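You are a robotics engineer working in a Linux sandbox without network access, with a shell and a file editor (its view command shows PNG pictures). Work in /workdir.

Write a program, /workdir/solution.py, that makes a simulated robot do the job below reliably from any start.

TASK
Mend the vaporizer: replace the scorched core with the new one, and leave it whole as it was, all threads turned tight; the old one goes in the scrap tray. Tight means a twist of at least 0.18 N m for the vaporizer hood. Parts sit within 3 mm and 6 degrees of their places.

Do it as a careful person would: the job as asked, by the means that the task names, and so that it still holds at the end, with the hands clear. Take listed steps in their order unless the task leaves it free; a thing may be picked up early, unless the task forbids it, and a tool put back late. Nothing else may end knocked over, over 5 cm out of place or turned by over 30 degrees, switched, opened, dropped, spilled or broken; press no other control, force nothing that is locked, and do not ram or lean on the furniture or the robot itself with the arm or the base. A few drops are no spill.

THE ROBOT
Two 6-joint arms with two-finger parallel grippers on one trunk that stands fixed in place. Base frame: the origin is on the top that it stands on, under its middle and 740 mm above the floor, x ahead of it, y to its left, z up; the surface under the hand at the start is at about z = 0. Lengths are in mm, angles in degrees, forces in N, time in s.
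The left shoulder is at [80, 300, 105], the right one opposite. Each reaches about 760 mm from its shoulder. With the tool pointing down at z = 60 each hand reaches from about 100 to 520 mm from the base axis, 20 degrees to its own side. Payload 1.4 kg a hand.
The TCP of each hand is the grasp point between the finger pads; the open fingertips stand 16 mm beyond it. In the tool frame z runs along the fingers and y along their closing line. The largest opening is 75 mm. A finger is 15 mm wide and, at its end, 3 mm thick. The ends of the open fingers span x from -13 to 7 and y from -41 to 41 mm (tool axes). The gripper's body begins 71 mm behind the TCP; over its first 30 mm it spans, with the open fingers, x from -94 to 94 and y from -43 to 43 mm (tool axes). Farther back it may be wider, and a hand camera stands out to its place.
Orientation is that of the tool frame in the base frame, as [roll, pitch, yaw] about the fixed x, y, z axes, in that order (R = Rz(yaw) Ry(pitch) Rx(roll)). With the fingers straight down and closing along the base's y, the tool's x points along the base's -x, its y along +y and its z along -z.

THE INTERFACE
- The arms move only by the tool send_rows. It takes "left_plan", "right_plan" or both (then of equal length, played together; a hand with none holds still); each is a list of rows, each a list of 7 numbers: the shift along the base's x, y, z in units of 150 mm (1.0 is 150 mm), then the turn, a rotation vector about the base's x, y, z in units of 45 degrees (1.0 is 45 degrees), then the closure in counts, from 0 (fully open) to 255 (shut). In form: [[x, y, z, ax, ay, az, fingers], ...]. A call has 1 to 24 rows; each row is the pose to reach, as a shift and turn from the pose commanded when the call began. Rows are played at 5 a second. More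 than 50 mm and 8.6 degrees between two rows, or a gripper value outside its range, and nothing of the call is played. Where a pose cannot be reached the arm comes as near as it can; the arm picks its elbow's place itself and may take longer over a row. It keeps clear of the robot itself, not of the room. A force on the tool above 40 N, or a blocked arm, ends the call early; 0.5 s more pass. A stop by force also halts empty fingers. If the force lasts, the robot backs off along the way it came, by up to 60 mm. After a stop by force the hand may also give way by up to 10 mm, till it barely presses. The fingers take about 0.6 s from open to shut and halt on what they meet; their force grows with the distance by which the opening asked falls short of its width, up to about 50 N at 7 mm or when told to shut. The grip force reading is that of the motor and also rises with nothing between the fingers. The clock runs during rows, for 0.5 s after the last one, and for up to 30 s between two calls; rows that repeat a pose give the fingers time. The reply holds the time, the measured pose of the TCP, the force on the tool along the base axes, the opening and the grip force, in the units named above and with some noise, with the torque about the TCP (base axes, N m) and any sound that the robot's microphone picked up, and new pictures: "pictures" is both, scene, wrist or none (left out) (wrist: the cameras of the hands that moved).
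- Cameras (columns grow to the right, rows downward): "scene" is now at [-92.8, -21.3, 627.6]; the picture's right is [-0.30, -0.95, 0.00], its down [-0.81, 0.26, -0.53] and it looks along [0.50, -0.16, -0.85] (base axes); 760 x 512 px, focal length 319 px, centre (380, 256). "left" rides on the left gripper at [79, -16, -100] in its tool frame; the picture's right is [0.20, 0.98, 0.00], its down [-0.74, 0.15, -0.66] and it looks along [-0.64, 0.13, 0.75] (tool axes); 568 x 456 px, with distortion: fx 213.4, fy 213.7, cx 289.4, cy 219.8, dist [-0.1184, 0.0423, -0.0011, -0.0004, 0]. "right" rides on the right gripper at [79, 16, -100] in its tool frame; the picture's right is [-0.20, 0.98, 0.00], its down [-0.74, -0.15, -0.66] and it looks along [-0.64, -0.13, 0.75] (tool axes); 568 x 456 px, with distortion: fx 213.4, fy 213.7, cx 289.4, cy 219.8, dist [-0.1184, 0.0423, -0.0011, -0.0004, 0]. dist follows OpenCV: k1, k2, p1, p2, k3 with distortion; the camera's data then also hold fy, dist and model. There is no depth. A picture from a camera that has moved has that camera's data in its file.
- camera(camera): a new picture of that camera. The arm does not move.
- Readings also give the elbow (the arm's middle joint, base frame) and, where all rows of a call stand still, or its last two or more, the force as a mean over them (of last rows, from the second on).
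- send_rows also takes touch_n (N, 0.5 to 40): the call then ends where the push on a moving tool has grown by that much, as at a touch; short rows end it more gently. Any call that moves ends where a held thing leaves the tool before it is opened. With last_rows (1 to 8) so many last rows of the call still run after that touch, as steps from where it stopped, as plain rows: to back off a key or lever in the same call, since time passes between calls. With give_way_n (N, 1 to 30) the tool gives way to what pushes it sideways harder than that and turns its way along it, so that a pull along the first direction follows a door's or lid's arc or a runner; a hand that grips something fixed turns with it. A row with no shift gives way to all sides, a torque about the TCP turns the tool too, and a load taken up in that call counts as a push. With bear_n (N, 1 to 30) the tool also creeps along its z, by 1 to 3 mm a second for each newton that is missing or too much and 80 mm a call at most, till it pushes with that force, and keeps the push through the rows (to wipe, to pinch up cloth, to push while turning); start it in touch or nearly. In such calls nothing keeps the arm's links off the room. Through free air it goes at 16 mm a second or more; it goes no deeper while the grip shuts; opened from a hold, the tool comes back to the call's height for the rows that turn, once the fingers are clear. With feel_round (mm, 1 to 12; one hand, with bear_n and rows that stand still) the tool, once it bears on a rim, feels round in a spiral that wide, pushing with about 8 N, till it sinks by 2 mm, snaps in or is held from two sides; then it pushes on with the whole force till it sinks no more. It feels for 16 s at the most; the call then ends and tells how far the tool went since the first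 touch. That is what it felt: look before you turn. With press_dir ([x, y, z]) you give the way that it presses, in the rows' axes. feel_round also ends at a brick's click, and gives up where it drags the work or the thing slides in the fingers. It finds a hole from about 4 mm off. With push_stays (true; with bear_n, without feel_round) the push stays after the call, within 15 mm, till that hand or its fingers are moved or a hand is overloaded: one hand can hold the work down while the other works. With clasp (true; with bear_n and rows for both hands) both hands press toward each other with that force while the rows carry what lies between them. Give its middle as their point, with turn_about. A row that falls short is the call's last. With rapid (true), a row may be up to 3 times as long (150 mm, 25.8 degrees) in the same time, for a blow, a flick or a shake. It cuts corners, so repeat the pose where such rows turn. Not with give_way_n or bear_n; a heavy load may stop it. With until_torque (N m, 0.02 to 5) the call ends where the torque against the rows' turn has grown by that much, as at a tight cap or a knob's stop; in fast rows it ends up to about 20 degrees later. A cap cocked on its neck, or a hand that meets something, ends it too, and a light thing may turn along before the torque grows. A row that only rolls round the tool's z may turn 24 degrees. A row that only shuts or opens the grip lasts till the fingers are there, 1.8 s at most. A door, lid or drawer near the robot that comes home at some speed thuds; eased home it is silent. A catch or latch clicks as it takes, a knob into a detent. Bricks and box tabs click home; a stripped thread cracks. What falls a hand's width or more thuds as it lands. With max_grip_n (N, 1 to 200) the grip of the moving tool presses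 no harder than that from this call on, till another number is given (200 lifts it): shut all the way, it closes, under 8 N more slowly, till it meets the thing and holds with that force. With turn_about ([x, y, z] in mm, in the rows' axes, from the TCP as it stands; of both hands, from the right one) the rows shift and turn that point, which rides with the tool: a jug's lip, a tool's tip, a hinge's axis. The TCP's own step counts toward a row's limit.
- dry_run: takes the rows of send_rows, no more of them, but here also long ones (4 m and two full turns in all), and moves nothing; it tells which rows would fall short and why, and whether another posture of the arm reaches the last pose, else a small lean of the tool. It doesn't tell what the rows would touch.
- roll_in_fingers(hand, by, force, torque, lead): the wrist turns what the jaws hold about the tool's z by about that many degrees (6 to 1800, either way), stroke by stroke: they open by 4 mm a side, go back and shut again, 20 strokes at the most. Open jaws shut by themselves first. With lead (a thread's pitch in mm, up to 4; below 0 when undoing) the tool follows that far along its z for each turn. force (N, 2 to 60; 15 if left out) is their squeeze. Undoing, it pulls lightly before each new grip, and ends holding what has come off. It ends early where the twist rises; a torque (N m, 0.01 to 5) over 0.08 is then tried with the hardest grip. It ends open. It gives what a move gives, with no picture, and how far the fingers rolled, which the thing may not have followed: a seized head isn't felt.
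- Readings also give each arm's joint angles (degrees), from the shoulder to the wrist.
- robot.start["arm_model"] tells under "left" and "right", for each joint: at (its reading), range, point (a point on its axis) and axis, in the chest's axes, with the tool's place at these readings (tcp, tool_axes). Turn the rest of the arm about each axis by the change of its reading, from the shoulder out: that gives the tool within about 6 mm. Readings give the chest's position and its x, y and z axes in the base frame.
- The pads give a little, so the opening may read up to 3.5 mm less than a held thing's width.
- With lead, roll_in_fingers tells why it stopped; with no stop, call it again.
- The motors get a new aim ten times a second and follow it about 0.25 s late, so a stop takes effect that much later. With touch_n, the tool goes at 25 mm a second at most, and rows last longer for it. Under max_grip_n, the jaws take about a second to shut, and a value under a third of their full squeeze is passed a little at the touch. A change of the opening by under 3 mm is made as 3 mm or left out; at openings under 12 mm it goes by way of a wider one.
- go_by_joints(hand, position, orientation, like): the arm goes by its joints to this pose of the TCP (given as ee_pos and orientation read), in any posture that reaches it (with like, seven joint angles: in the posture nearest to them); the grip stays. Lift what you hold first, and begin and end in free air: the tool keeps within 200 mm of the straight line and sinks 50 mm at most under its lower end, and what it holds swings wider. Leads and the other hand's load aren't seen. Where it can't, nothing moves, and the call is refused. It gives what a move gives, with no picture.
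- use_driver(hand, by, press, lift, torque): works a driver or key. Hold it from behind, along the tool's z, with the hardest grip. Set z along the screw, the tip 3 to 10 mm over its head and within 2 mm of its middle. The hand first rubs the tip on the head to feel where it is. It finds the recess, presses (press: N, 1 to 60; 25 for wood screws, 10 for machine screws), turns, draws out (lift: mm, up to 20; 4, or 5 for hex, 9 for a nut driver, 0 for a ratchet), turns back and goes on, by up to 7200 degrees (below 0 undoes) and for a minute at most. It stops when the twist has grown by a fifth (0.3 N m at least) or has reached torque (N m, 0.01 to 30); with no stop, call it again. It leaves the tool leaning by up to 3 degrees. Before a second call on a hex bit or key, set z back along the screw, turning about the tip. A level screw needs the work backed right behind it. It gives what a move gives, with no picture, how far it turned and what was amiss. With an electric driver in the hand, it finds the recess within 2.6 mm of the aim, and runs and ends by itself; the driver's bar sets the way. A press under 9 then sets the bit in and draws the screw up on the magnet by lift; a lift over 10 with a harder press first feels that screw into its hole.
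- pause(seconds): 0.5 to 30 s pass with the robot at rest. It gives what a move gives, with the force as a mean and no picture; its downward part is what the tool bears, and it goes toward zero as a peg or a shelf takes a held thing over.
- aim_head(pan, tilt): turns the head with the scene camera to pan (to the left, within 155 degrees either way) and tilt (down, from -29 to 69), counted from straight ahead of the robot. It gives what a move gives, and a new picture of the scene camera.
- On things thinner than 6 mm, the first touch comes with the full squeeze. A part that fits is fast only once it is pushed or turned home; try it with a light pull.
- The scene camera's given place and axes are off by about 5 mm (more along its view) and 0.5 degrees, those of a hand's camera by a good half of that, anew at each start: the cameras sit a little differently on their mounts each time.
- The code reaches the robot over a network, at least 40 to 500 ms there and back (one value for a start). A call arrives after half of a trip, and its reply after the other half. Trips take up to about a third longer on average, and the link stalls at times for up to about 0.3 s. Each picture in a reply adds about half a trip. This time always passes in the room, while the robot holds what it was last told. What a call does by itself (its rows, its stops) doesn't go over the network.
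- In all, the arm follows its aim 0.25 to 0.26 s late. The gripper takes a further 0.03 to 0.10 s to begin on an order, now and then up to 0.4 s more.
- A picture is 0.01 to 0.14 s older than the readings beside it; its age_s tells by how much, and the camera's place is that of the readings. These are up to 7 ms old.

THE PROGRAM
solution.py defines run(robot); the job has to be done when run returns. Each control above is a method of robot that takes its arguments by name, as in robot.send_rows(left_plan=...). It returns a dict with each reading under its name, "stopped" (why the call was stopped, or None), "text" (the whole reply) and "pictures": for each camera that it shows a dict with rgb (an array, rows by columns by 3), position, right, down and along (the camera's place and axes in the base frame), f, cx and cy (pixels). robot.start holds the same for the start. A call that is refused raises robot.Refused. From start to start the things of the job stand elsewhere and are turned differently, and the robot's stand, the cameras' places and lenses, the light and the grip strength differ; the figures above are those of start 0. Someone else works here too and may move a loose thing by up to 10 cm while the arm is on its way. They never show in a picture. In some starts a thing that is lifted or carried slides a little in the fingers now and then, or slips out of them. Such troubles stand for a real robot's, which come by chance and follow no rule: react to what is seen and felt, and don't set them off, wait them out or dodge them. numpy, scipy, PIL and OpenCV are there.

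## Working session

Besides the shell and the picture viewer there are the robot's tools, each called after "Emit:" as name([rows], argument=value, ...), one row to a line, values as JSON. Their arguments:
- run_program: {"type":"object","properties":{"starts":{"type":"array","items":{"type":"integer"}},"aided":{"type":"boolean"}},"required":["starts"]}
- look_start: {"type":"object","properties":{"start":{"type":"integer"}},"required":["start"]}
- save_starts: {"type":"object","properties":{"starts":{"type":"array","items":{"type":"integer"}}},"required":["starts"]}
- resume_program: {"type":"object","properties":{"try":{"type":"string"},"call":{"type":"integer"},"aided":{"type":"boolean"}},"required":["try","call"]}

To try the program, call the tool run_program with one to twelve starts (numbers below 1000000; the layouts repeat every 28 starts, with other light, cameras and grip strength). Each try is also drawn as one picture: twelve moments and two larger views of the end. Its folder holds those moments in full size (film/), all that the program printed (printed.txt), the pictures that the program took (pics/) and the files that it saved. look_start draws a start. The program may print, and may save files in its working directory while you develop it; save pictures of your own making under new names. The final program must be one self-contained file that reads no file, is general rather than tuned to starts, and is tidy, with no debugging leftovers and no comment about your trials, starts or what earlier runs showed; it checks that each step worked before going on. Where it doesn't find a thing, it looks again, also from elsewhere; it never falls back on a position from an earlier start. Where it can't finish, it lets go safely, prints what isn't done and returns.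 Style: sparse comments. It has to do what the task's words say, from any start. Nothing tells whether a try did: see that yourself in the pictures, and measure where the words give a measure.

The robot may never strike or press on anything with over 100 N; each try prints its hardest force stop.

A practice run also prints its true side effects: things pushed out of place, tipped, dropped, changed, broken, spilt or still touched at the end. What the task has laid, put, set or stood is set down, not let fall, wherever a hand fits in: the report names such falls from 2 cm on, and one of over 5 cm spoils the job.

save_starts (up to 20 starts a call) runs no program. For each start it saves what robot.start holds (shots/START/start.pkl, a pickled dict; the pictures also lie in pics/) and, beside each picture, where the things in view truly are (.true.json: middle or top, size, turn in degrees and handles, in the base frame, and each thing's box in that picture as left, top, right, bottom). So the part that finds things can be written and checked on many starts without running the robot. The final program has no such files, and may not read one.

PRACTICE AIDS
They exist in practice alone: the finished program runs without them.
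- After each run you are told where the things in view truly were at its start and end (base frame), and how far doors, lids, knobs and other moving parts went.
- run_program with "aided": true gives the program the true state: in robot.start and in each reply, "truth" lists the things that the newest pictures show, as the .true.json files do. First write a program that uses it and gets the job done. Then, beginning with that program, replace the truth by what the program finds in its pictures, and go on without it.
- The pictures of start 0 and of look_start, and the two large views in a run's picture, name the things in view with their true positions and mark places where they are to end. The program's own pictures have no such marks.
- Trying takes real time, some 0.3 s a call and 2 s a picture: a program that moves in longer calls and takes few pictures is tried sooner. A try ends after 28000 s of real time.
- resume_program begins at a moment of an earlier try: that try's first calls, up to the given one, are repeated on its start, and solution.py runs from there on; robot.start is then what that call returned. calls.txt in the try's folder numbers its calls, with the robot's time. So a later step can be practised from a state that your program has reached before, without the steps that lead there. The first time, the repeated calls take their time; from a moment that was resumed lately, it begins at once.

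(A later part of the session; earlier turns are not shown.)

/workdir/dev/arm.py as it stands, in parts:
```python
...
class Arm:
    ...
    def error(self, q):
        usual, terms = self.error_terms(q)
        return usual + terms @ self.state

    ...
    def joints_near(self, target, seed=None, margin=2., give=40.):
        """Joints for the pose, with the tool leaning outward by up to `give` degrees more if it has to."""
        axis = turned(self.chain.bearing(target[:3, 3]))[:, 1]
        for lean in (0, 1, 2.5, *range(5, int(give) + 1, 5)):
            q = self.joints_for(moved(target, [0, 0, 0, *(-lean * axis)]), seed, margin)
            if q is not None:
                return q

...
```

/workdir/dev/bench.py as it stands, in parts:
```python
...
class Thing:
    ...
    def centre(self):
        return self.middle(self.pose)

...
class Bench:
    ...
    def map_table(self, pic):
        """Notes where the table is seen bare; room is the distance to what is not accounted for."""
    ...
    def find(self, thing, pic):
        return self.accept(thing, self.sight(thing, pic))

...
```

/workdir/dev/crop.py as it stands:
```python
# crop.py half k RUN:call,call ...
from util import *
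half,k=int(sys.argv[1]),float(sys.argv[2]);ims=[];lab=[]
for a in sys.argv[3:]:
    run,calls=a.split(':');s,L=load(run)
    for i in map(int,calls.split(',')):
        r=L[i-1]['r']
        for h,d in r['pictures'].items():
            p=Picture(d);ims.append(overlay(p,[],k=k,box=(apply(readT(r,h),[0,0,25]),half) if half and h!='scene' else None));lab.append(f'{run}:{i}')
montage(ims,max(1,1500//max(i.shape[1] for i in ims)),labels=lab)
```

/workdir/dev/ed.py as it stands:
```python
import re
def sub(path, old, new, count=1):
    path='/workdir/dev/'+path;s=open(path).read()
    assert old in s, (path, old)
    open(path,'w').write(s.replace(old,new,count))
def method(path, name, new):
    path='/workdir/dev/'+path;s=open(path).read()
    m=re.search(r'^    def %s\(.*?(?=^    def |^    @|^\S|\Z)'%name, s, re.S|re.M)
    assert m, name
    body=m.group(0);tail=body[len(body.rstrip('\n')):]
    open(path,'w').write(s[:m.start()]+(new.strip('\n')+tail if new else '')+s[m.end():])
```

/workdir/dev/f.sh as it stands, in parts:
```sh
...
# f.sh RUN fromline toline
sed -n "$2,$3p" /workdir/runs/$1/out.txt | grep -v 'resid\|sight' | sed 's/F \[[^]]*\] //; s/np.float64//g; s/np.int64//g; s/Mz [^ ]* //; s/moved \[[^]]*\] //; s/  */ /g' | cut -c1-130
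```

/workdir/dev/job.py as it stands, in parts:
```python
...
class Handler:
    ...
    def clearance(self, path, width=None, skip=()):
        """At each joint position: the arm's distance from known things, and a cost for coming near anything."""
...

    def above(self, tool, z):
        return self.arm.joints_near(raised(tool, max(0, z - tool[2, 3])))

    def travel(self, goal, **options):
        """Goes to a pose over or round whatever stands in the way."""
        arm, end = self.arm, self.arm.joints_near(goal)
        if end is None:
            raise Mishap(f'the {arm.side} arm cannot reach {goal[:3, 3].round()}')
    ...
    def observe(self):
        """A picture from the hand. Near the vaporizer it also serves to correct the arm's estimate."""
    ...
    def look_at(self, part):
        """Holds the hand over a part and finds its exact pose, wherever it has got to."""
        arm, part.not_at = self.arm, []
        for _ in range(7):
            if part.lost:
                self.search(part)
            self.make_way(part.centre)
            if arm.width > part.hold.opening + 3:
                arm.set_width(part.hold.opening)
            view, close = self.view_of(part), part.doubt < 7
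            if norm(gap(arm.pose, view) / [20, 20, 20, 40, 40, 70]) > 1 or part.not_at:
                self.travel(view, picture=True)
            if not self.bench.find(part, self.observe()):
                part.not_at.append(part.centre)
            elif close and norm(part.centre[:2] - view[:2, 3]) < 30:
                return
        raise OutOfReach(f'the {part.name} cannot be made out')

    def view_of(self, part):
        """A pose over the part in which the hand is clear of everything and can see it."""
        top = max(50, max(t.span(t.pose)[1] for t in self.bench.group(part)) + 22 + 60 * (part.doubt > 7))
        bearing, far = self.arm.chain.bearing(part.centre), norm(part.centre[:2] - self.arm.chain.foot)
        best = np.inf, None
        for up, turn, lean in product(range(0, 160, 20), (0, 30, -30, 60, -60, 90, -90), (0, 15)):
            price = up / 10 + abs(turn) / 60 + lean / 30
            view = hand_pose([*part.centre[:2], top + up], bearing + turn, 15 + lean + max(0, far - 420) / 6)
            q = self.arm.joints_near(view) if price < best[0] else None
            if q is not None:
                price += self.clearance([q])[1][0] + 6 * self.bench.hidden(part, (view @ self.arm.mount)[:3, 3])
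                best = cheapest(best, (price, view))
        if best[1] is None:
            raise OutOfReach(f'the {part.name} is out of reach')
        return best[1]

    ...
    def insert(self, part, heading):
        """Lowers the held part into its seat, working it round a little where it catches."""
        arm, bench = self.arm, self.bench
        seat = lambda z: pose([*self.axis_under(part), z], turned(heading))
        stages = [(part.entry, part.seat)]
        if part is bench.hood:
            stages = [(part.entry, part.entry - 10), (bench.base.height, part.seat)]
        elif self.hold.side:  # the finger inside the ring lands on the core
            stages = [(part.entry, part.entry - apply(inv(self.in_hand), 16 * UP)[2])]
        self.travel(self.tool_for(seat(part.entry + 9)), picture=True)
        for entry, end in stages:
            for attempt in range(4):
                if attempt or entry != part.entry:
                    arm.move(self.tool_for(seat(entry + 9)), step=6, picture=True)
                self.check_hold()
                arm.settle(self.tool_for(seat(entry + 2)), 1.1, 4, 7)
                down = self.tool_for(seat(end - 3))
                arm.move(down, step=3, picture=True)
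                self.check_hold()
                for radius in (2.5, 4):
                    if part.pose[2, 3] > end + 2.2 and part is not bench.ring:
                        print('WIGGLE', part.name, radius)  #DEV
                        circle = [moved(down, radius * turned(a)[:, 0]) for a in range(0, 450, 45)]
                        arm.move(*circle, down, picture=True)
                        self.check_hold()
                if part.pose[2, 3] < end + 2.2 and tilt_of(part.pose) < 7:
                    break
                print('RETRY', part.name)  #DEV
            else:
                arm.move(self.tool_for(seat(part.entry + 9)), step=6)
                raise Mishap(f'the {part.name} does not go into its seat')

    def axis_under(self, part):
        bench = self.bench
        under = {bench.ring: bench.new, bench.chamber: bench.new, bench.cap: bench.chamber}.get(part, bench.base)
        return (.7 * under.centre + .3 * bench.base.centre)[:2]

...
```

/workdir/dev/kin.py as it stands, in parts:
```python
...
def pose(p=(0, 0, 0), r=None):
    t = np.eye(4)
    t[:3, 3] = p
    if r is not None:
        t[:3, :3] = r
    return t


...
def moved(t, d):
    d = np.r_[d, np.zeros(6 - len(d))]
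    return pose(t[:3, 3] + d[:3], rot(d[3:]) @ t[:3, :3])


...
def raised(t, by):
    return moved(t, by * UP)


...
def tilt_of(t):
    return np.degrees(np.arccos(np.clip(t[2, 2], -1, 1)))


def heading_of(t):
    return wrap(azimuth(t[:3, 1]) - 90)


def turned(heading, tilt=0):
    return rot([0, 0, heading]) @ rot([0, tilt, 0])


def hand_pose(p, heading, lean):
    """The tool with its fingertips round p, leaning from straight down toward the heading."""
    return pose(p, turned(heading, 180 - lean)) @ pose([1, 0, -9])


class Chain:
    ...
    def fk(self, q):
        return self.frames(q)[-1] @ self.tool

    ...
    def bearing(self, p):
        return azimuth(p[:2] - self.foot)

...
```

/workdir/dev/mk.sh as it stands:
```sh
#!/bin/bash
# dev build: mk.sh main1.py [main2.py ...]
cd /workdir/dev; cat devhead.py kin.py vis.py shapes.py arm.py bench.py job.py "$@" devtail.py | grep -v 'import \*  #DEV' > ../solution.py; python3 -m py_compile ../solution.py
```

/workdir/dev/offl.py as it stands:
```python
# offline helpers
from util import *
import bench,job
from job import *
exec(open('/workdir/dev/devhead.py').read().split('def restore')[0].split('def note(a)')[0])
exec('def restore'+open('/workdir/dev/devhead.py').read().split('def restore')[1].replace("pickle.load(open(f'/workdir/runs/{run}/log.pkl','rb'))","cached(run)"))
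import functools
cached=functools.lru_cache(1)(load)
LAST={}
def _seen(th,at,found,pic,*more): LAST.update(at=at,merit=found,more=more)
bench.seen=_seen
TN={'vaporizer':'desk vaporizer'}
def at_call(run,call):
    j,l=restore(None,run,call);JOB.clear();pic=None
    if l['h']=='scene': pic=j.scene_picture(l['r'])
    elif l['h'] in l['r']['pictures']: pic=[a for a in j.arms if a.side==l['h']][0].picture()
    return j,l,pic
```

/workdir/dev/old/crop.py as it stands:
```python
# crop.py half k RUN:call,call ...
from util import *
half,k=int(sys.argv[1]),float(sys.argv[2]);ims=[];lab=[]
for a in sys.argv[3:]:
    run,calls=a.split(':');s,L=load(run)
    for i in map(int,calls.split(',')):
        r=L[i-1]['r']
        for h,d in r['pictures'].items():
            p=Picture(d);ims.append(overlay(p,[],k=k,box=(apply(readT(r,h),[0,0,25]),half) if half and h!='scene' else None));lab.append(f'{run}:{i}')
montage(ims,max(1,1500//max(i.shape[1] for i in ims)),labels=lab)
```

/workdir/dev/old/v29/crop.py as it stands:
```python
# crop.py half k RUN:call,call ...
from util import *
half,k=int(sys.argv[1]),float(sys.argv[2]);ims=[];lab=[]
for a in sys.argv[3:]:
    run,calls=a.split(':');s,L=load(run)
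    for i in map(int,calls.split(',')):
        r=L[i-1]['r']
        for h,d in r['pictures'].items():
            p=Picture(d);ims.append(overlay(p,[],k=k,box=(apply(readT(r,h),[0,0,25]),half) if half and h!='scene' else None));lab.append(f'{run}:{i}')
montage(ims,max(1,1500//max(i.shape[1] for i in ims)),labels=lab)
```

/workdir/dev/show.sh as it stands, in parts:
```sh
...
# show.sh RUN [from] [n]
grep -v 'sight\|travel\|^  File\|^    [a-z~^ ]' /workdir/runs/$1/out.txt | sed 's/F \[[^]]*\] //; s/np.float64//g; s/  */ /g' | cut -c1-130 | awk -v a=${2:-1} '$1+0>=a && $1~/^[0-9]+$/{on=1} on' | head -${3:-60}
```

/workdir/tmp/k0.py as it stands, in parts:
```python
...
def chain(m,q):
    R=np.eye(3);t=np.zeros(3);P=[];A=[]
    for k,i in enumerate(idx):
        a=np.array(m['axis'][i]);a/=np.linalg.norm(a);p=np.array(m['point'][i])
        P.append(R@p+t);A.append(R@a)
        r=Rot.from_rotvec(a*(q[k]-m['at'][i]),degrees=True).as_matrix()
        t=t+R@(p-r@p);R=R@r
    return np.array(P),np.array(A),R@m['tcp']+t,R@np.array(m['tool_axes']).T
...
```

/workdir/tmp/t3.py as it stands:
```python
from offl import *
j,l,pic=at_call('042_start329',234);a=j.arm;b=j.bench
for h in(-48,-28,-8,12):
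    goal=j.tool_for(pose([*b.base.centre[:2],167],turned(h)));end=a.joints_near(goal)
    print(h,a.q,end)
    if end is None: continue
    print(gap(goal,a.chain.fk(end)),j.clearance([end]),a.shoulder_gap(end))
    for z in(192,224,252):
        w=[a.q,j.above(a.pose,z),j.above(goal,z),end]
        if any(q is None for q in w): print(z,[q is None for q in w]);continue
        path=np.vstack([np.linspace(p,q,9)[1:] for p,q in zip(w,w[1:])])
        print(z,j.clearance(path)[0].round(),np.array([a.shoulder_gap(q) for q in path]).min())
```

```bash
cd /workdir/dev; cat > /workdir/tmp/e43.py <<'E'
from ed import *
method('job.py','above','''
    def above(self, tool, z):
        """Joints for the tool at no less than that height, turned to face outward if it has to be."""
        tool = raised(tool, max(0, z - tool[2, 3]))
        q, spot = self.arm.joints_near(tool), tool[:3, 3]
        return self.arm.joints_near(hand_pose(spot, self.arm.chain.bearing(spot), 25)) if q is None else q
''')
sub('job.py','''        best = np.inf, None
        for up, turn, lean in product(range(0, 160, 20), (0, 30, -30, 60, -60, 90, -90), (0, 15)):
            price = up / 10 + abs(turn) / 60 + lean / 30
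            view = hand_pose([*part.centre[:2], top + up], bearing + turn, 15 + lean + max(0, far - 420) / 6)
''','''        best, offsets = (np.inf, None), np.array([[0, 0], [0, 25], [0, -25], [-25, 0]])
        for up, off, turn, lean in product(range(0, 160, 20), offsets, (0, 30, -30, 60, -60, 90, -90), (0, 15)):
            price = up / 10 + norm(off) / 20 + abs(turn) / 60 + lean / 30
            view = hand_pose([*part.centre[:2] + off, top + up], bearing + turn, 15 + lean + max(0, far - 420) / 6)
''')
sub('job.py','''            view, close = self.view_of(part), part.doubt < 7
''','''            view, close, before = self.view_of(part), part.doubt < 7, part.centre
''')
sub('job.py','''elif close and norm(part.centre[:2] - view[:2, 3]) < 30:''','''elif close and norm((part.centre - before)[:2]) < 30:''')
sub('job.py','''        seat = lambda z: pose([*self.axis_under(part), z], turned(heading))
''','''        seat = lambda z, ahead=0: pose([*self.axis_under(part), z], turned(heading)) @ pose([ahead, 0, 0])
        aims = (0, 4, -3, 6) if part is bench.mouth else (0,) * 4  # its six-sided collar may look nearer or farther
''')
sub('job.py','''            for attempt in range(4):
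                if attempt or''','''            for attempt, ahead in enumerate(aims):
                if attempt or''')
sub('job.py','seat(entry + 2))','seat(entry + 2, ahead))')
sub('job.py','seat(end - 3))','seat(end - 3, ahead))')
sub('job.py','''if part.pose[2, 3] < end + 2.2 and tilt_of(part.pose) < 7:''','''if part.pose[2, 3] < end + 2.2 + attempt and tilt_of(part.pose) < 7:''')
E
/workdir/py /workdir/tmp/e43.py; cat > /workdir/tmp/t4.py <<'E'
from offl import *
import time
class Stop(Exception): pass
for a_ in sys.argv[1:]:
    run,c=a_.split(':');j,l,pic=at_call(run,int(c));a=j.arm;b=j.bench;b.find(b.mouth,j.observe())
    def fly(path,**k):
        print('   path cost',j.clearance(path)[1].round());a.q=path[-1];a.read=a.chain.fk(a.q);a.pose=moved(a.read,a.error(a.q))
    a.fly=fly
    for k in range(2):
        t=time.time();v=j.view_of(b.mouth);print(run,b.mouth.centre,b.mouth.doubt,v[:3,3],heading_of(v).round(),(180-tilt_of(v)).round(),round(time.time()-t,1));j.travel(v);b.mouth.doubt=3;b.map_table(pic)
E
cd ..; ./py tmp/t4.py 042_start301:7 042_start329:7 042_start413:7 042_start385:7| grep -v sight;  ./py tmp/t3.py | head -5
```

```text
042_start301 [429.57 245.82  12.74] 8.33594296936857 [424.26 221.6  137.41] -8.0 30.0 1.4
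   travel 28.9 clear 26.3 rows 15
   path cost [0. 0. 0. 0. 0. 0. 0. 0. 0. 0. 0. 2. 3. 4. 5.]
042_start301 [429.57 245.82  12.74] 3 [426.31 221.3   58.55] -8.0 15.0 1.2
   travel 63.8 clear 15.7 rows 4
   path cost [8. 8. 8. 8.]
042_start329 [430.08 245.8   11.09] 8.317834520734744 [427.5  222.84 117.05] -38.0 15.0 0.7
   travel 10.7 clear 42.1 rows 9
   path cost [0. 0. 0. 0. 0. 0. 0. 2. 4.]
042_start329 [430.08 245.8   11.09] 3 [428.87 223.86  58.43] -68.0 15.0 0.6
   travel 33.4 clear 14.6 rows 5
   path cost [4. 4. 3. 3. 3.]
042_start413 [428.1  245.11  13.45] 8.329983609279672 [424.76 215.91 138.26] 52.0 30.0 0.8
   travel 3.1 clear 45.0 rows 9
   path cost [0. 0. 0. 0. 0. 0. 0. 0. 1.]
042_start413 [428.1  245.11  13.45] 3 [426.89 223.17  59.4 ] -68.0 15.0 0.9
   travel 45.0 clear 13.4 rows 33
   path cost [1. 0. 0. 0. 0. 0. 0. 0. 0. 0. 0. 0. 0. 0. 0. 0. 0. 0. 0. 0. 0. 0. 0. 0. 0. 0. 0. 0. 4. 4. 5. 4. 4.]
042_start385 [427.78 246.07  13.52] 8.250621050352688 [425.19 223.12 119.38] -38.0 15.0 0.4
   travel 5.7 clear 42.0 rows 9
   path cost [0. 0. 0. 0. 0. 0. 0. 1. 2.]
042_start385 [427.78 246.07  13.52] 3 [424.52 221.55  59.38] -8.0 15.0 0.4
   travel 21.4 clear 15.7 rows 5
   path cost [2. 2. 2. 2. 2.]
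-48 [ 43.4   38.65  87.63  74.82 120.79 -50.86] [-36.3  -35.47 123.25  81.98  29.71 -77.13]
[ 4.46  0.99  3.56 -1.    0.04  0.65] (array([6.79]), array([3.79])) 34.726913122349885
192 [ 45.  45.  45.  45.  45.  45.  45.  45.  45.  45.  17.  -5. -11. -19.  -9.   7.   7.   7.   7.   7.   7.   7.   7.   7.] 34.726913122349885
224 [45. 45. 45. 45. 45. 45. 45. 45. 45. 45. 45. 45. 39. 36. 37. 38. 28. 19. 11.  5.  2.  0.  2.  7.] 34.726913122349885
252 [45. 45. 45. 45. 45. 45. 45. 45. 45. 45. 45. 45. 45. 45. 45. 45. 45. 41. 30. 21. 13.  8.  6.  7.] 34.726913122349885
```

```bash
cd /workdir/dev; ./mk.sh
```

```text
(no output)
```

Emit:
run_program(starts=[301,329,441,469,497,142,307,338], aided=true)

```text
start 301: the program ran to its end; ended at 622 s after 224 calls; force stops 0; side effects: none; picture: runs/043_start301/film.png
truly, at the start (base frame, mm): desk vaporizer middle [247.0, 272.0, 38.0], turned -133.0 degrees; new core middle [177.0, 131.0, 20.0], turned -143.0 degrees; screen cap middle [248.0, 272.0, 133.0], turned -133.0 degrees; mouthpiece middle [432.0, 242.0, 11.0], turned -113.0 degrees; vaporizer hood middle [247.0, 272.0, 110.0], turned -132.0 degrees; scrap tray inside top [339.0, -127.0, 4.0], turned -56.0 degrees; scrap tray middle [339.0, -127.0, 11.0], turned -56.0 degrees; vape box middle [620.0, -240.0, 11.0], turned -56.0 degrees; leaflet middle [515.0, 480.0, 133.0], turned -106.0 degrees; tissue box middle [620.0, -30.0, 63.0], turned -71.0 degrees; flower tin middle [620.0, -590.0, 23.0], turned -125.0 degrees
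truly, at the end (base frame, mm): desk vaporizer middle [246.0, 273.0, 38.0], turned -133.0 degrees; mouthpiece middle [246.0, 272.0, 173.0], turned 102.0 degrees; vaporizer hood middle [246.0, 273.0, 110.0], turned -105.0 degrees; scorched core middle [349.0, -123.0, 24.0], turned -176.0 degrees; scrap tray inside top [339.0, -127.0, 4.0], turned -56.0 degrees; leaflet middle [517.0, 486.0, 133.0], turned -106.0 degrees; aroma pod middle [335.0, -785.0, 24.0], turned -90.0 degrees; scrap tray middle [339.0, -127.0, 11.0], turned -56.0 degrees
cpu 68 MOVED leaflet [515.0, 480.0, 133.0] [517.0, 486.0, 133.0] -106.0 -106. | DONE |

start 329: the program ran to its end; ended at 931 s after 326 calls; force stops 0; side effects: none; picture: runs/043_start329/film.png
truly, at the start (base frame, mm): desk vaporizer middle [247.0, 272.0, 38.0], turned -133.0 degrees; new core middle [177.0, 131.0, 20.0], turned -143.0 degrees; screen cap middle [248.0, 272.0, 133.0], turned -133.0 degrees; mouthpiece middle [432.0, 242.0, 11.0], turned -113.0 degrees; vaporizer hood middle [247.0, 272.0, 110.0], turned -132.0 degrees; scrap tray inside top [339.0, -127.0, 4.0], turned -56.0 degrees; scrap tray middle [339.0, -127.0, 11.0], turned -56.0 degrees; vape box middle [620.0, -240.0, 11.0], turned -56.0 degrees; leaflet middle [515.0, 480.0, 133.0], turned -106.0 degrees; tissue box middle [620.0, -30.0, 63.0], turned -71.0 degrees; flower tin middle [620.0, -590.0, 23.0], turned -125.0 degrees
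truly, at the end (base frame, mm): desk vaporizer middle [246.0, 275.0, 38.0], turned -136.0 degrees; mouthpiece middle [245.0, 275.0, 173.0], turned 102.0 degrees; vaporizer hood middle [246.0, 275.0, 110.0], turned 104.0 degrees; scorched core middle [342.0, -125.0, 24.0], turned -179.0 degrees; scrap tray inside top [339.0, -127.0, 4.0], turned -56.0 degrees; leaflet middle [490.0, 511.0, 133.0], turned -115.0 degrees; scrap tray middle [339.0, -127.0, 11.0], turned -56.0 degrees; aroma pod middle [335.0, -785.0, 24.0], turned -90.0 degrees
cpu 165 vaporizer is not where it was | vaporizer is not where it was | vaporizer is not where it was | vaporizer is not where it was | vaporizer is not where it was | vaporizer is not where it was | MOVED leaflet [525.0, 494.0, 133.0] [509.0, 495.0, 133.0] -105.0 -109. | MOVED leaflet [509.0, 495.0, 133.0] [490.0, 511.0, 133.0] -109.0 -115. | DONE |

start 441: the program ran to its end; ended at 778 s after 242 calls; force stops 0; side effects: none; picture: runs/043_start441/film.png
truly, at the start (base frame, mm): desk vaporizer middle [247.0, 272.0, 38.0], turned -133.0 degrees; new core middle [177.0, 131.0, 20.0], turned -143.0 degrees; screen cap middle [248.0, 272.0, 133.0], turned -133.0 degrees; mouthpiece middle [432.0, 242.0, 11.0], turned -113.0 degrees; vaporizer hood middle [247.0, 272.0, 110.0], turned -132.0 degrees; scrap tray inside top [339.0, -127.0, 4.0], turned -56.0 degrees; scrap tray middle [339.0, -127.0, 11.0], turned -56.0 degrees; vape box middle [620.0, -240.0, 11.0], turned -56.0 degrees; leaflet middle [515.0, 480.0, 133.0], turned -106.0 degrees; tissue box middle [620.0, -30.0, 63.0], turned -71.0 degrees; flower tin middle [620.0, -590.0, 23.0], turned -125.0 degrees
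truly, at the end (base frame, mm): desk vaporizer middle [246.0, 274.0, 38.0], turned -135.0 degrees; mouthpiece middle [245.0, 274.0, 173.0], turned 103.0 degrees; vaporizer hood middle [246.0, 274.0, 110.0], turned -112.0 degrees; scorched core middle [343.0, -125.0, 24.0], turned -178.0 degrees; scrap tray inside top [339.0, -127.0, 4.0], turned -56.0 degrees; leaflet middle [515.0, 480.0, 133.0], turned -106.0 degrees; aroma pod middle [335.0, -785.0, 24.0], turned -90.0 degrees; scrap tray middle [339.0, -127.0, 11.0], turned -56.0 degrees
cpu 71 something came along with part | DONE |

start 469: the program ran to its end; ended at 650 s after 241 calls; force stops 0; side effects: none; picture: runs/043_start469/film.png
truly, at the start (base frame, mm): desk vaporizer middle [247.0, 272.0, 38.0], turned -133.0 degrees; new core middle [177.0, 131.0, 20.0], turned -143.0 degrees; screen cap middle [248.0, 272.0, 133.0], turned -133.0 degrees; mouthpiece middle [432.0, 242.0, 11.0], turned -113.0 degrees; vaporizer hood middle [247.0, 272.0, 110.0], turned -132.0 degrees; scrap tray inside top [339.0, -127.0, 4.0], turned -56.0 degrees; scrap tray middle [339.0, -127.0, 11.0], turned -56.0 degrees; vape box middle [620.0, -240.0, 11.0], turned -56.0 degrees; leaflet middle [515.0, 480.0, 133.0], turned -106.0 degrees; tissue box middle [620.0, -30.0, 63.0], turned -71.0 degrees; flower tin middle [620.0, -590.0, 23.0], turned -125.0 degrees
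truly, at the end (base frame, mm): desk vaporizer middle [246.0, 272.0, 38.0], turned -133.0 degrees; mouthpiece middle [246.0, 272.0, 173.0], turned 102.0 degrees; vaporizer hood middle [246.0, 272.0, 110.0], turned -107.0 degrees; scorched core middle [342.0, -126.0, 24.0], turned -179.0 degrees; scrap tray inside top [339.0, -127.0, 4.0], turned -56.0 degrees; leaflet middle [515.0, 480.0, 133.0], turned -106.0 degrees; aroma pod middle [335.0, -785.0, 24.0], turned -90.0 degrees; scrap tray middle [339.0, -127.0, 11.0], turned -56.0 degrees
cpu 71 DONE |

start 497: the program ran to its end; ended at 650 s after 223 calls; force stops 0; side effects: none; picture: runs/043_start497/film.png
truly, at the start (base frame, mm): desk vaporizer middle [247.0, 272.0, 38.0], turned -133.0 degrees; new core middle [177.0, 131.0, 20.0], turned -143.0 degrees; screen cap middle [248.0, 272.0, 133.0], turned -133.0 degrees; mouthpiece middle [432.0, 242.0, 11.0], turned -113.0 degrees; vaporizer hood middle [247.0, 272.0, 110.0], turned -132.0 degrees; scrap tray inside top [339.0, -127.0, 4.0], turned -56.0 degrees; scrap tray middle [339.0, -127.0, 11.0], turned -56.0 degrees; vape box middle [620.0, -240.0, 11.0], turned -56.0 degrees; leaflet middle [515.0, 480.0, 133.0], turned -106.0 degrees; tissue box middle [620.0, -30.0, 63.0], turned -71.0 degrees; flower tin middle [620.0, -590.0, 23.0], turned -125.0 degrees
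truly, at the end (base frame, mm): desk vaporizer middle [246.0, 273.0, 38.0], turned -134.0 degrees; mouthpiece middle [246.0, 274.0, 173.0], turned 101.0 degrees; vaporizer hood middle [246.0, 273.0, 110.0], turned -108.0 degrees; scorched core middle [346.0, -128.0, 24.0], turned -179.0 degrees; scrap tray inside top [339.0, -127.0, 4.0], turned -56.0 degrees; leaflet middle [517.0, 485.0, 133.0], turned -106.0 degrees; aroma pod middle [335.0, -785.0, 24.0], turned -90.0 degrees; scrap tray middle [339.0, -127.0, 11.0], turned -56.0 degrees
cpu 69 MOVED leaflet [515.0, 480.0, 133.0] [517.0, 485.0, 133.0] -106.0 -106. | WIGGLE mouthpiece 2.5 | DONE |

start 142: the program ran to its end; ended at 599 s after 215 calls; force stops 0; side effects: none; picture: runs/043_start142/film.png
truly, at the start (base frame, mm): desk vaporizer middle [403.0, 181.0, 38.0], turned -105.0 degrees; new core middle [259.0, 128.0, 20.0], turned -161.0 degrees; mouthpiece middle [403.0, 181.0, 173.0], turned -105.0 degrees; vaporizer hood middle [403.0, 181.0, 110.0], turned -105.0 degrees; scrap tray inside top [348.0, -134.0, 4.0], turned -134.0 degrees; scrap tray middle [348.0, -134.0, 11.0], turned -134.0 degrees; leaflet middle [614.0, 415.0, 133.0], turned -86.0 degrees; vape box middle [670.0, -340.0, 11.0], turned -56.0 degrees; tissue box middle [670.0, -130.0, 63.0], turned -71.0 degrees
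truly, at the end (base frame, mm): desk vaporizer middle [403.0, 181.0, 38.0], turned -105.0 degrees; mouthpiece middle [403.0, 181.0, 173.0], turned -106.0 degrees; vaporizer hood middle [403.0, 181.0, 110.0], turned -80.0 degrees; scorched core middle [353.0, -135.0, 24.0], turned -143.0 degrees; scrap tray inside top [348.0, -134.0, 4.0], turned -134.0 degrees; leaflet middle [614.0, 415.0, 133.0], turned -86.0 degrees; scrap tray middle [348.0, -134.0, 11.0], turned -134.0 degrees
cpu 52 WIGGLE mouthpiece 2.5 | WIGGLE mouthpiece 4 | RETRY mouthpiece | DONE |

start 307: the program ran to its end; ended at 661 s after 218 calls; force stops 0; side effects: none; picture: runs/043_start307/film.png
truly, at the start (base frame, mm): desk vaporizer middle [316.0, 325.0, 38.0], turned -75.0 degrees; new core middle [349.0, 149.0, 20.0], turned 169.0 degrees; mouthpiece middle [316.0, 324.0, 173.0], turned -77.0 degrees; vaporizer hood middle [316.0, 325.0, 110.0], turned -75.0 degrees; scrap tray inside top [385.0, -134.0, 4.0], turned -66.0 degrees; scrap tray middle [385.0, -134.0, 11.0], turned -66.0 degrees; leaflet middle [553.0, 492.0, 133.0], turned -89.0 degrees; vape box middle [670.0, -240.0, 11.0], turned -56.0 degrees; tissue box middle [670.0, -30.0, 63.0], turned -71.0 degrees; flower tin middle [670.0, -590.0, 23.0], turned -125.0 degrees
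truly, at the end (base frame, mm): desk vaporizer middle [316.0, 325.0, 38.0], turned -75.0 degrees; mouthpiece middle [316.0, 324.0, 173.0], turned -75.0 degrees; vaporizer hood middle [316.0, 325.0, 110.0], turned -47.0 degrees; scorched core middle [388.0, -138.0, 24.0], turned -135.0 degrees; scrap tray inside top [385.0, -134.0, 4.0], turned -66.0 degrees; leaflet middle [553.0, 492.0, 133.0], turned -89.0 degrees; scrap tray middle [385.0, -134.0, 11.0], turned -66.0 degrees; aroma pod middle [385.0, -785.0, 24.0], turned -90.0 degrees
cpu 62 something came along with part | DONE |

start 338: the program ran to its end; ended at 652 s after 237 calls; force stops 0; side effects: none; picture: runs/043_start338/film.png
truly, at the start (base frame, mm): desk vaporizer middle [403.0, 181.0, 38.0], turned -105.0 degrees; new core middle [259.0, 128.0, 20.0], turned -161.0 degrees; mouthpiece middle [403.0, 181.0, 173.0], turned -105.0 degrees; vaporizer hood middle [403.0, 181.0, 110.0], turned -105.0 degrees; scrap tray inside top [348.0, -134.0, 4.0], turned -134.0 degrees; scrap tray middle [348.0, -134.0, 11.0], turned -134.0 degrees; leaflet middle [614.0, 415.0, 133.0], turned -86.0 degrees; vape box middle [670.0, -340.0, 11.0], turned -56.0 degrees; tissue box middle [670.0, -130.0, 63.0], turned -71.0 degrees
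truly, at the end (base frame, mm): desk vaporizer middle [403.0, 181.0, 38.0], turned -105.0 degrees; mouthpiece middle [403.0, 182.0, 173.0], turned -107.0 degrees; vaporizer hood middle [403.0, 181.0, 110.0], turned -82.0 degrees; scorched core middle [352.0, -133.0, 24.0], turned -145.0 degrees; scrap tray inside top [348.0, -134.0, 4.0], turned -134.0 degrees; leaflet middle [614.0, 415.0, 133.0], turned -86.0 degrees; scrap tray middle [348.0, -134.0, 11.0], turned -134.0 degrees
cpu 67 WIGGLE mouthpiece 2.5 | WIGGLE mouthpiece 4 | RETRY mouthpiece | DONE |
```

```bash
cd /workdir; grep -n 'MISHAP\|MOVED\|plan\|FISH' runs/043_start329/out.txt | cut -c1-150 | sed 's/np.float64//g;s/np.int64//g'; n=$(grep -n -m1 MISHAP runs/043_start329/out.txt | cut -d: -f1); sed -n "$((n-10)),$((n+26))p" runs/043_start329/out.txt | grep -v resid | cut -c1-160
```

```text
48:   plan vaporizer hood 1.1 (69, 20, (-8.0), (-33.0), (0.0), array([332., 126.,   0.]))
141:   plan herb chamber 3.0 (17, 15, (-8.0), (33.0), (0.0), array([300., 454.,   0.]))
163:   plan seal ring 7.3 (8.3, 2, (-8.0), (-5.0), (0.0), array([291.32, 277.83,  58.2 ]))
184:   plan seal ring 7.4 (8.3, 2, (-9.0), (-6.0), (0.0), array([290.63, 277.7 ,  58.2 ]))
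208:   plan scorched core 1.7 (35.5, 17, (-9.0), (-57.0), (0.0), array([ 338.28, -132.89,    4.  ]))
229:   plan new core 0.8 (35.5, 12, (-57.0), (-9.0), (0.0), array([241.44, 272.69,  64.  ]))
254:   plan seal ring 7.2 (12.5, 2, (-5.0), (-8.0), (0.0), array([240.96, 273.3 , 108.  ]))
288:   plan herb chamber 3.7 (17, 15, (33.0), (-9.0), (0.0), array([240.19, 272.62,  97.  ]))
314:   plan vaporizer hood 1.1 (69, 20, (-33.0), (-9.0), (0.0), array([240.25, 272.66,  71.  ]))
322:MISHAP stopped in row 5 (left hand): the held thing left the tool; the commanded pose is now the measured one
337:MOVED leaflet [515.0, 480.0, 133.0] [522.0, 484.0, 133.0] -106.0 -105.0
354:   plan vaporizer hood 16.1 (62, (-68), (-72.0), (-129.0), (15.0), array([372.26, 116.28,   6.99]))
380:   plan vaporizer hood 1.1 (69, 20, (-31.0), (-9.0), (0.0), array([240.23, 272.78,  71.  ]))
485:MISHAP the vaporizer is not where it was
492:MISHAP the vaporizer is not where it was
499:MISHAP the vaporizer is not where it was
506:MISHAP the vaporizer is not where it was
540:MISHAP the vaporizer is not where it was
547:MISHAP the vaporizer is not where it was
554:MISHAP the vaporizer is not where it was
561:MISHAP the vaporizer is not where it was
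588:   plan mouthpiece inf None
589:   plan mouthpiece 28.7 (23, (-56), (14.0), (-115.0), (11.0), array([409.83, 201.33,   1.28]))
594:MOVED leaflet [525.0, 494.0, 133.0] [509.0, 495.0, 133.0] -105.0 -109.0
603:MOVED leaflet [509.0, 495.0, 133.0] [490.0, 511.0, 133.0] -109.0 -115.0
622:   plan mouthpiece inf None
623:   plan mouthpiece 26.4 (23, (144), (51.0), (31.0), (98.0), array([325.14, 128.13,  16.59]))
650:   plan mouthpiece 11.4 (23, (64), (32.0), (13.0), (0.0), array([239.69, 276.74, 146.  ]))
   fit vaporizer hood 12.43 any 1 [325.  128.3  50. ] tilt 0.0 moved [-1.6  0.6 -1.3] ERR [-7.   0.3  2. ] ttilt 0
   plan vaporizer hood 1.1 (69, 20, np.float64(-33.0), np.float64(-9.0), np.float64(0.0), array([240.25, 272.66,  71.  ]))
148 hood>seat [324.  128.8 127.3] lag [ 0.5 -0.1 -2.1  0. ] F [0.8, -1.1, 0.2] Mz -0.01 w 74.2 0.0
149 hood>seat [320.9 130.4  79.2] lag [-0.  -0.3  3.7  0.1] F [-0.1, -1.0, 0.8] Mz 0.0 w 74.2 0.1
150 hood>seat [320.9 130.8  78.6] lag [0.1 0.3 3.1 0.1] F [-0.9, -0.3, 1.5] Mz 0.02 w 53.2 34.8
151 hood>seat [317.1 133.   99.5] lag [ -4.7   3.2 -10.3  -0.1] F [0.0, -0.1, -3.5] Mz -0.02 w 53.2 34.7
   fit vaporizer hood 0.79 [319.5 131.2  71.6] tilt 0.1 moved [-1.2  0.4  0.8] ERR [-7.5  0.2  3.6] ttilt 1
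   travel 32.7 clear 10.6 rows 14
152 hood>seat [324.2 128.4 199. ] lag [0. 0. 0. 0.] F [-1.1, -0.3, 0.7] Mz 0.03 w 11.8 0.1 stopped in row 5 (left hand): the held thing left the tool; the comma
MISHAP stopped in row 5 (left hand): the held thing left the tool; the commanded pose is now the measured one
153 hood>seat [324.  128.2 199. ] lag [-0.2 -0.2  0.   0. ] F [0.1, -0.5, 0.6] Mz -0.01 w 0.0 16.4
154 hood>seat [324.1 128.2 199. ] lag [-0.1 -0.2  0.   0. ] F [0.5, -0.3, 0.1] Mz -0.04 w 74.0 0.1
155 hood>seat [324.  128.1 229.9] lag [-0.7  0.4  0.6 -0.2] F [-1.5, 1.9, -1.7] Mz -0.03 w 74.0 0.0
   fit vaporizer hood 5.64 any 1 [448.8 205.7  25.2] tilt 89.5 moved [ 122.4   79.2 -145.8] ERR [-5.2  0.7 -1.8] ttilt 90
   travel 4.0 clear 17.1 rows 9
156 hood>seat [444.9 205.6  84.5] lag [-0.  -0.3  5.7 -0.2] F [0.7, -0.3, 0.7] Mz -0.04 w 74.0 0.1
   fit vaporizer hood 12.64 any 1 [447.4 206.1  27.6] tilt 89.5 moved [-1.4  0.4  2.4] ERR [-6.6  1.1  0.6] ttilt 90
157 mouthpiece>aside [445.  205.6  84.2] lag [ 0.2 -0.8  3.8 -0. ] F [-1.0, 0.3, 2.1] Mz 0.03 w 35.0 0.1
   travel 6.9 clear 14.8 rows 16
158 mouthpiece>aside [398.6 246.5  74.2] lag [ 1.8 -1.7 -3.4  0.3] F [2.5, 0.0, 1.8] Mz 0.01 w 35.0 0.1
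   fit mouthpiece 3.16 any 1 [450.7 264.1  12.4] tilt 91.9 moved [24.6 19.8  1.5] ERR [-3.3  1.1  0.4] ttilt 90
   travel 25.2 clear 16.9 rows 7
MOVED leaflet [515.0, 480.0, 133.0] [522.0, 484.0, 133.0] -106.0 -105.0
159 mouthpiece>aside [448.  238.5 105.2] lag [ 0.3 -3.1  8.8 -0.1] F [1.5, -0.1, 1.2] Mz -0.01 w 34.8 0.2
   fit mouthpiece 6.26 any 1 [448.3 265.2  12.1] tilt 90.7 moved [-2.4  1.2 -0.3] ERR [-5.7  2.2  0.1] ttilt 90
   travel 9.2 clear 14.5 rows 4
160 hood>seat [444.3 207.8  85.5] lag [ 0.8  1.8  4.4 -0.1] F [0.5, -0.8, 0.3] Mz -0.04 w 35.0 0.1
   fit vaporizer hood 13.86 any 1 [447.2 205.7  28. ] tilt 89.4 moved [-0.1 -0.3  0.4] ERR [-6.8  0.7  1. ] ttilt 90
   travel 3.7 clear 14.1 rows 14
161 cap>seat [234.7 274.3 170.8] lag [-0.1  1.5 -1.   0. ] F [0.2, -0.3, 2.0] Mz 0.02 w 35.0 0.0
   sight 0.85 [ 0.01  0.23  0.12  0.04 -0.01 -0.06] sd [0.88 0.82 0.46 0.12 0.15 0.43]
```

```bash
cd /workdir; sed -n '476,516p;583,606p' runs/043_start329/out.txt | grep -v resid | cut -c1-150; ./py dev/crop.py 0 .85 043_start329:$(sed -n '470,485p' runs/043_start329/out.txt | grep -o '^[0-9]\+' | tail -1)
```

```text
   fit mouthpiece -7.91 any 1 [ 326.5 -107.2   15.8] tilt 96.5 moved [-121.8 -372.4    3.8] ERR [-127.5 -370.2    3.8] ttilt 90
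   fit mouthpiece -7.91 any 1 [ 326.5 -107.2   15.8] tilt 96.5 moved [-121.8 -372.4    3.8] ERR [-127.5 -370.2    3.8] ttilt 90
241 scene
   fit mouthpiece -2.79 any 1 [ 360.  -116.3   17.1] tilt 98.0 moved [ -88.3 -381.5    5.1] ERR [ -94.  -379.3    5.1] ttilt 90
   travel 14.8 clear 43.0 rows 11
242 mouthpiece>seat [283.5 278.7 254.6] lag [ 2.8 -2.1 -0.6 -0.5] F [0.0, -1.2, -1.5] Mz 0.01 w 34.2 0.1
   sight 0.31 [-0.63  0.62 -0.09  0.05  0.01  0.01] sd [1.01 0.9  0.52 0.14 0.17 0.43]
MISHAP the vaporizer is not where it was
243 mouthpiece>seat [283.9 278.2 254.7] lag [ 0.3 -1.1  0.  -0.2] F [-0.6, -0.6, 0.0] Mz -0.04 w 34.2 0.1
244 mouthpiece>seat [284.7 278.  283.6] lag [ 0.1 -0.1 -1.9 -0.2] F [-0.6, 0.2, -2.4] Mz -0.03 w 34.2 0.0
   fit vaporizer -99 any 6 [240.2 274.9  38. ] tilt 0.0 moved [0. 0. 0.] ERR [-5.8 -0.1  0. ] ttilt 0
245 scene
   fit vaporizer 11.56 any 6 [246.2 278.   38. ] tilt 0.0 moved [6.  3.1 0. ] ERR [0.2 3.  0. ] ttilt 0
   sight 0.42 [-10.68  -2.1   -0.05   0.     0.03  -3.43] sd [17.67 17.66  0.55  0.14  0.17 12.35]
MISHAP the vaporizer is not where it was
246 mouthpiece>seat [284.7 277.9 283.6] lag [ 0.   0.2  0.1 -0.1] F [1.4, 0.3, 1.1] Mz 0.01 w 34.2 0.0
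247 mouthpiece>seat [285.4 277.9 313.1] lag [ 0.2  0.6 -1.2 -0.2] F [-1.2, -0.2, -3.9] Mz 0.02 w 34.2 0.1
   fit vaporizer -99 any 6 [246.2 278.   38. ] tilt 0.0 moved [0. 0. 0.] ERR [0.2 3.  0. ] ttilt 0
248 scene
   fit vaporizer 11.44 any 6 [246.4 278.2  38. ] tilt 0.0 moved [0.2 0.2 0. ] ERR [0.4 3.2 0. ] ttilt 0
   sight 0.0 [-7.18 -3.71 -0.    0.    0.    0.76] sd [17.69 17.68  0.61  0.14  0.18 12.36]
MISHAP the vaporizer is not where it was
249 mouthpiece>seat [285.4 277.9 313. ] lag [ 0.  0.  0. -0.] F [-0.5, 0.2, 0.6] Mz 0.0 w 34.2 0.1
250 mouthpiece>seat [285.6 277.2 342.6] lag [ 0.2  0.  -4.9 -0.3] F [-0.4, -0.8, -1.9] Mz 0.02 w 34.2 0.0
   fit vaporizer -99 any 6 [246.4 278.2  38. ] tilt 0.0 moved [0. 0. 0.] ERR [0.4 3.2 0. ] ttilt 0
251 scene
   fit vaporizer 11.35 any 6 [246.3 278.   38. ] tilt 0.0 moved [-0.1 -0.2  0. ] ERR [0.3 3.  0. ] ttilt 0
   sight 0.0 [0. 0. 0. 0. 0. 0.] sd [17.69 17.68  0.68  0.15  0.2  12.36]
MISHAP the vaporizer is not where it was
252 mouthpiece>seat [285.3 277.1 342.2] lag [-0.3 -0.2 -0.3  0. ] F [-0.3, -0.1, -0.5] Mz -0.01 w 34.2 0.1
253 mouthpiece>seat [286.4 276.6 371.3] lag [ 0.4  0.1 -1.3 -0.1] F [0.1, -0.6, -1.7] Mz 0.01 w 34.2 0.0
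   fit vaporizer -99 any 6 [246.3 278.   38. ] tilt 0.0 moved [0. 0. 0.] ERR [0.3 3.  0. ] ttilt 0
254 scene
   fit vaporizer 11.31 any 6 [246.4 278.1  38. ] tilt 0.0 moved [0.1 0.1 0. ] ERR [0.4 3.1 0. ] ttilt 0
   sight 0.0 [0. 0. 0. 0. 0. 0.] sd [17.71 17.69  0.76  0.16  0.21 12.36]
   fit mouthpiece -1.85 any 1 [463.  266.5  12.8] tilt 98.4 moved [14.7  1.3  0.7] ERR [9.  3.5 0.8] ttilt 90
255 scene
   fit mouthpiece 3.96 any 1 [457.1 268.6  13.5] tilt 96.4 moved [8.8 3.4 1.4] ERR [3.1 5.6 1.5] ttilt 90
   travel 13.2 clear 47.7 rows 12
   fit vaporizer hood 13.37 any 1 [239.2 276.8 110.6] tilt 0.5 moved [-0.1  0.   0.2] ERR [-6.8  1.8  0.6] ttilt 0
   travel 21.2 clear 7.5 rows 10
278 mouthpiece>seat [447.1 243.4  64.3] lag [-2.7  1.5  2.6  0.6] F [-1.6, 0.2, 0.4] Mz 0.01 w 34.2 0.1
   fit mouthpiece 3.59 any 1 [447.1 265.5  16.2] tilt 95.5 moved [-0.2  0.  -0.3] ERR [-6.9  2.5  4.2] ttilt 90
   plan mouthpiece inf None
   plan mouthpiece 28.7 (23, np.int64(-56), np.float64(14.0), np.float64(-115.0), np.float64(11.0), array([409.83, 201.33,   1.28]))
279 mouthpiece>seat [448.8 242.8  64.3] lag [-1.1  1.2  2.3  0.5] F [0.3, 0.3, 0.0] Mz 0.0 w 46.2 0.0
   travel 127.4 clear 17.0 rows 12
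280 mouthpiece>seat [445.  263.4  60.9] lag [ 0.8 -0.8 -3.7 -0.5] F [1.6, 0.1, -0.4] Mz -0.06 w 46.2 0.0
MOVED leaflet [525.0, 494.0, 133.0] [509.0, 495.0, 133.0] -105.0 -109.0
281 mouthpiece>seat [445.  263.4  60.9] lag [ 0.7 -0.6 -3.2 -0.5] F [1.3, -0.2, 0.4] Mz -0.01 w 46.2 0.0
   fit mouthpiece 0.51 [446.9 266.3  14.2] tilt 95.5 moved [-0.2  0.8 -1.9] ERR [-7.1  3.3  2.2] ttilt 90
282 mouthpiece>seat [444.3 265.1  21. ] lag [ 1.1 -2.2  4.  -0.2] F [0.9, -0.5, 0.5] Mz 0.01 w 46.2 0.0
283 mouthpiece>seat [444.8 266.   20.2] lag [ 1.6 -1.3  3.2  0. ] F [0.6, -0.2, 1.0] Mz 0.01 w 27.2 22.5
284 mouthpiece>seat [443.7 266.   43.8] lag [-3.4 -0.2 -8.  -0.1] F [1.2, -0.7, -1.0] Mz -0.02 w 27.2 22.2
   fit mouthpiece 0.66 [448.3 267.3  37.3] tilt 85.7 moved [ 2.7  0.7 -0.6] ERR [-4.7  3.3  2.3] ttilt 90
   travel 95.6 clear 17.5 rows 29
285 mouthpiece>seat [408.7 208.7 150.9] lag [-1.9  1.4 -0.9  0.7] F [-0.7, -0.2, 1.1] Mz 0.02 w 27.2 22.4
MOVED leaflet [509.0, 495.0, 133.0] [490.0, 511.0, 133.0] -109.0 -115.0
286 mouthpiece>seat [408.1 201.   63.7] lag [-1.3 -0.8  2.3  0.7] F [1.1, 0.0, 0.3] Mz 0.02 w 27.2 22.3
   fit mouthpiece 0.6 [410.2 205.1  55.1] tilt 11.5 moved [-0.  -0.3 -2.1] ERR [-8.8  2.1 -2.9] ttilt 16
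```

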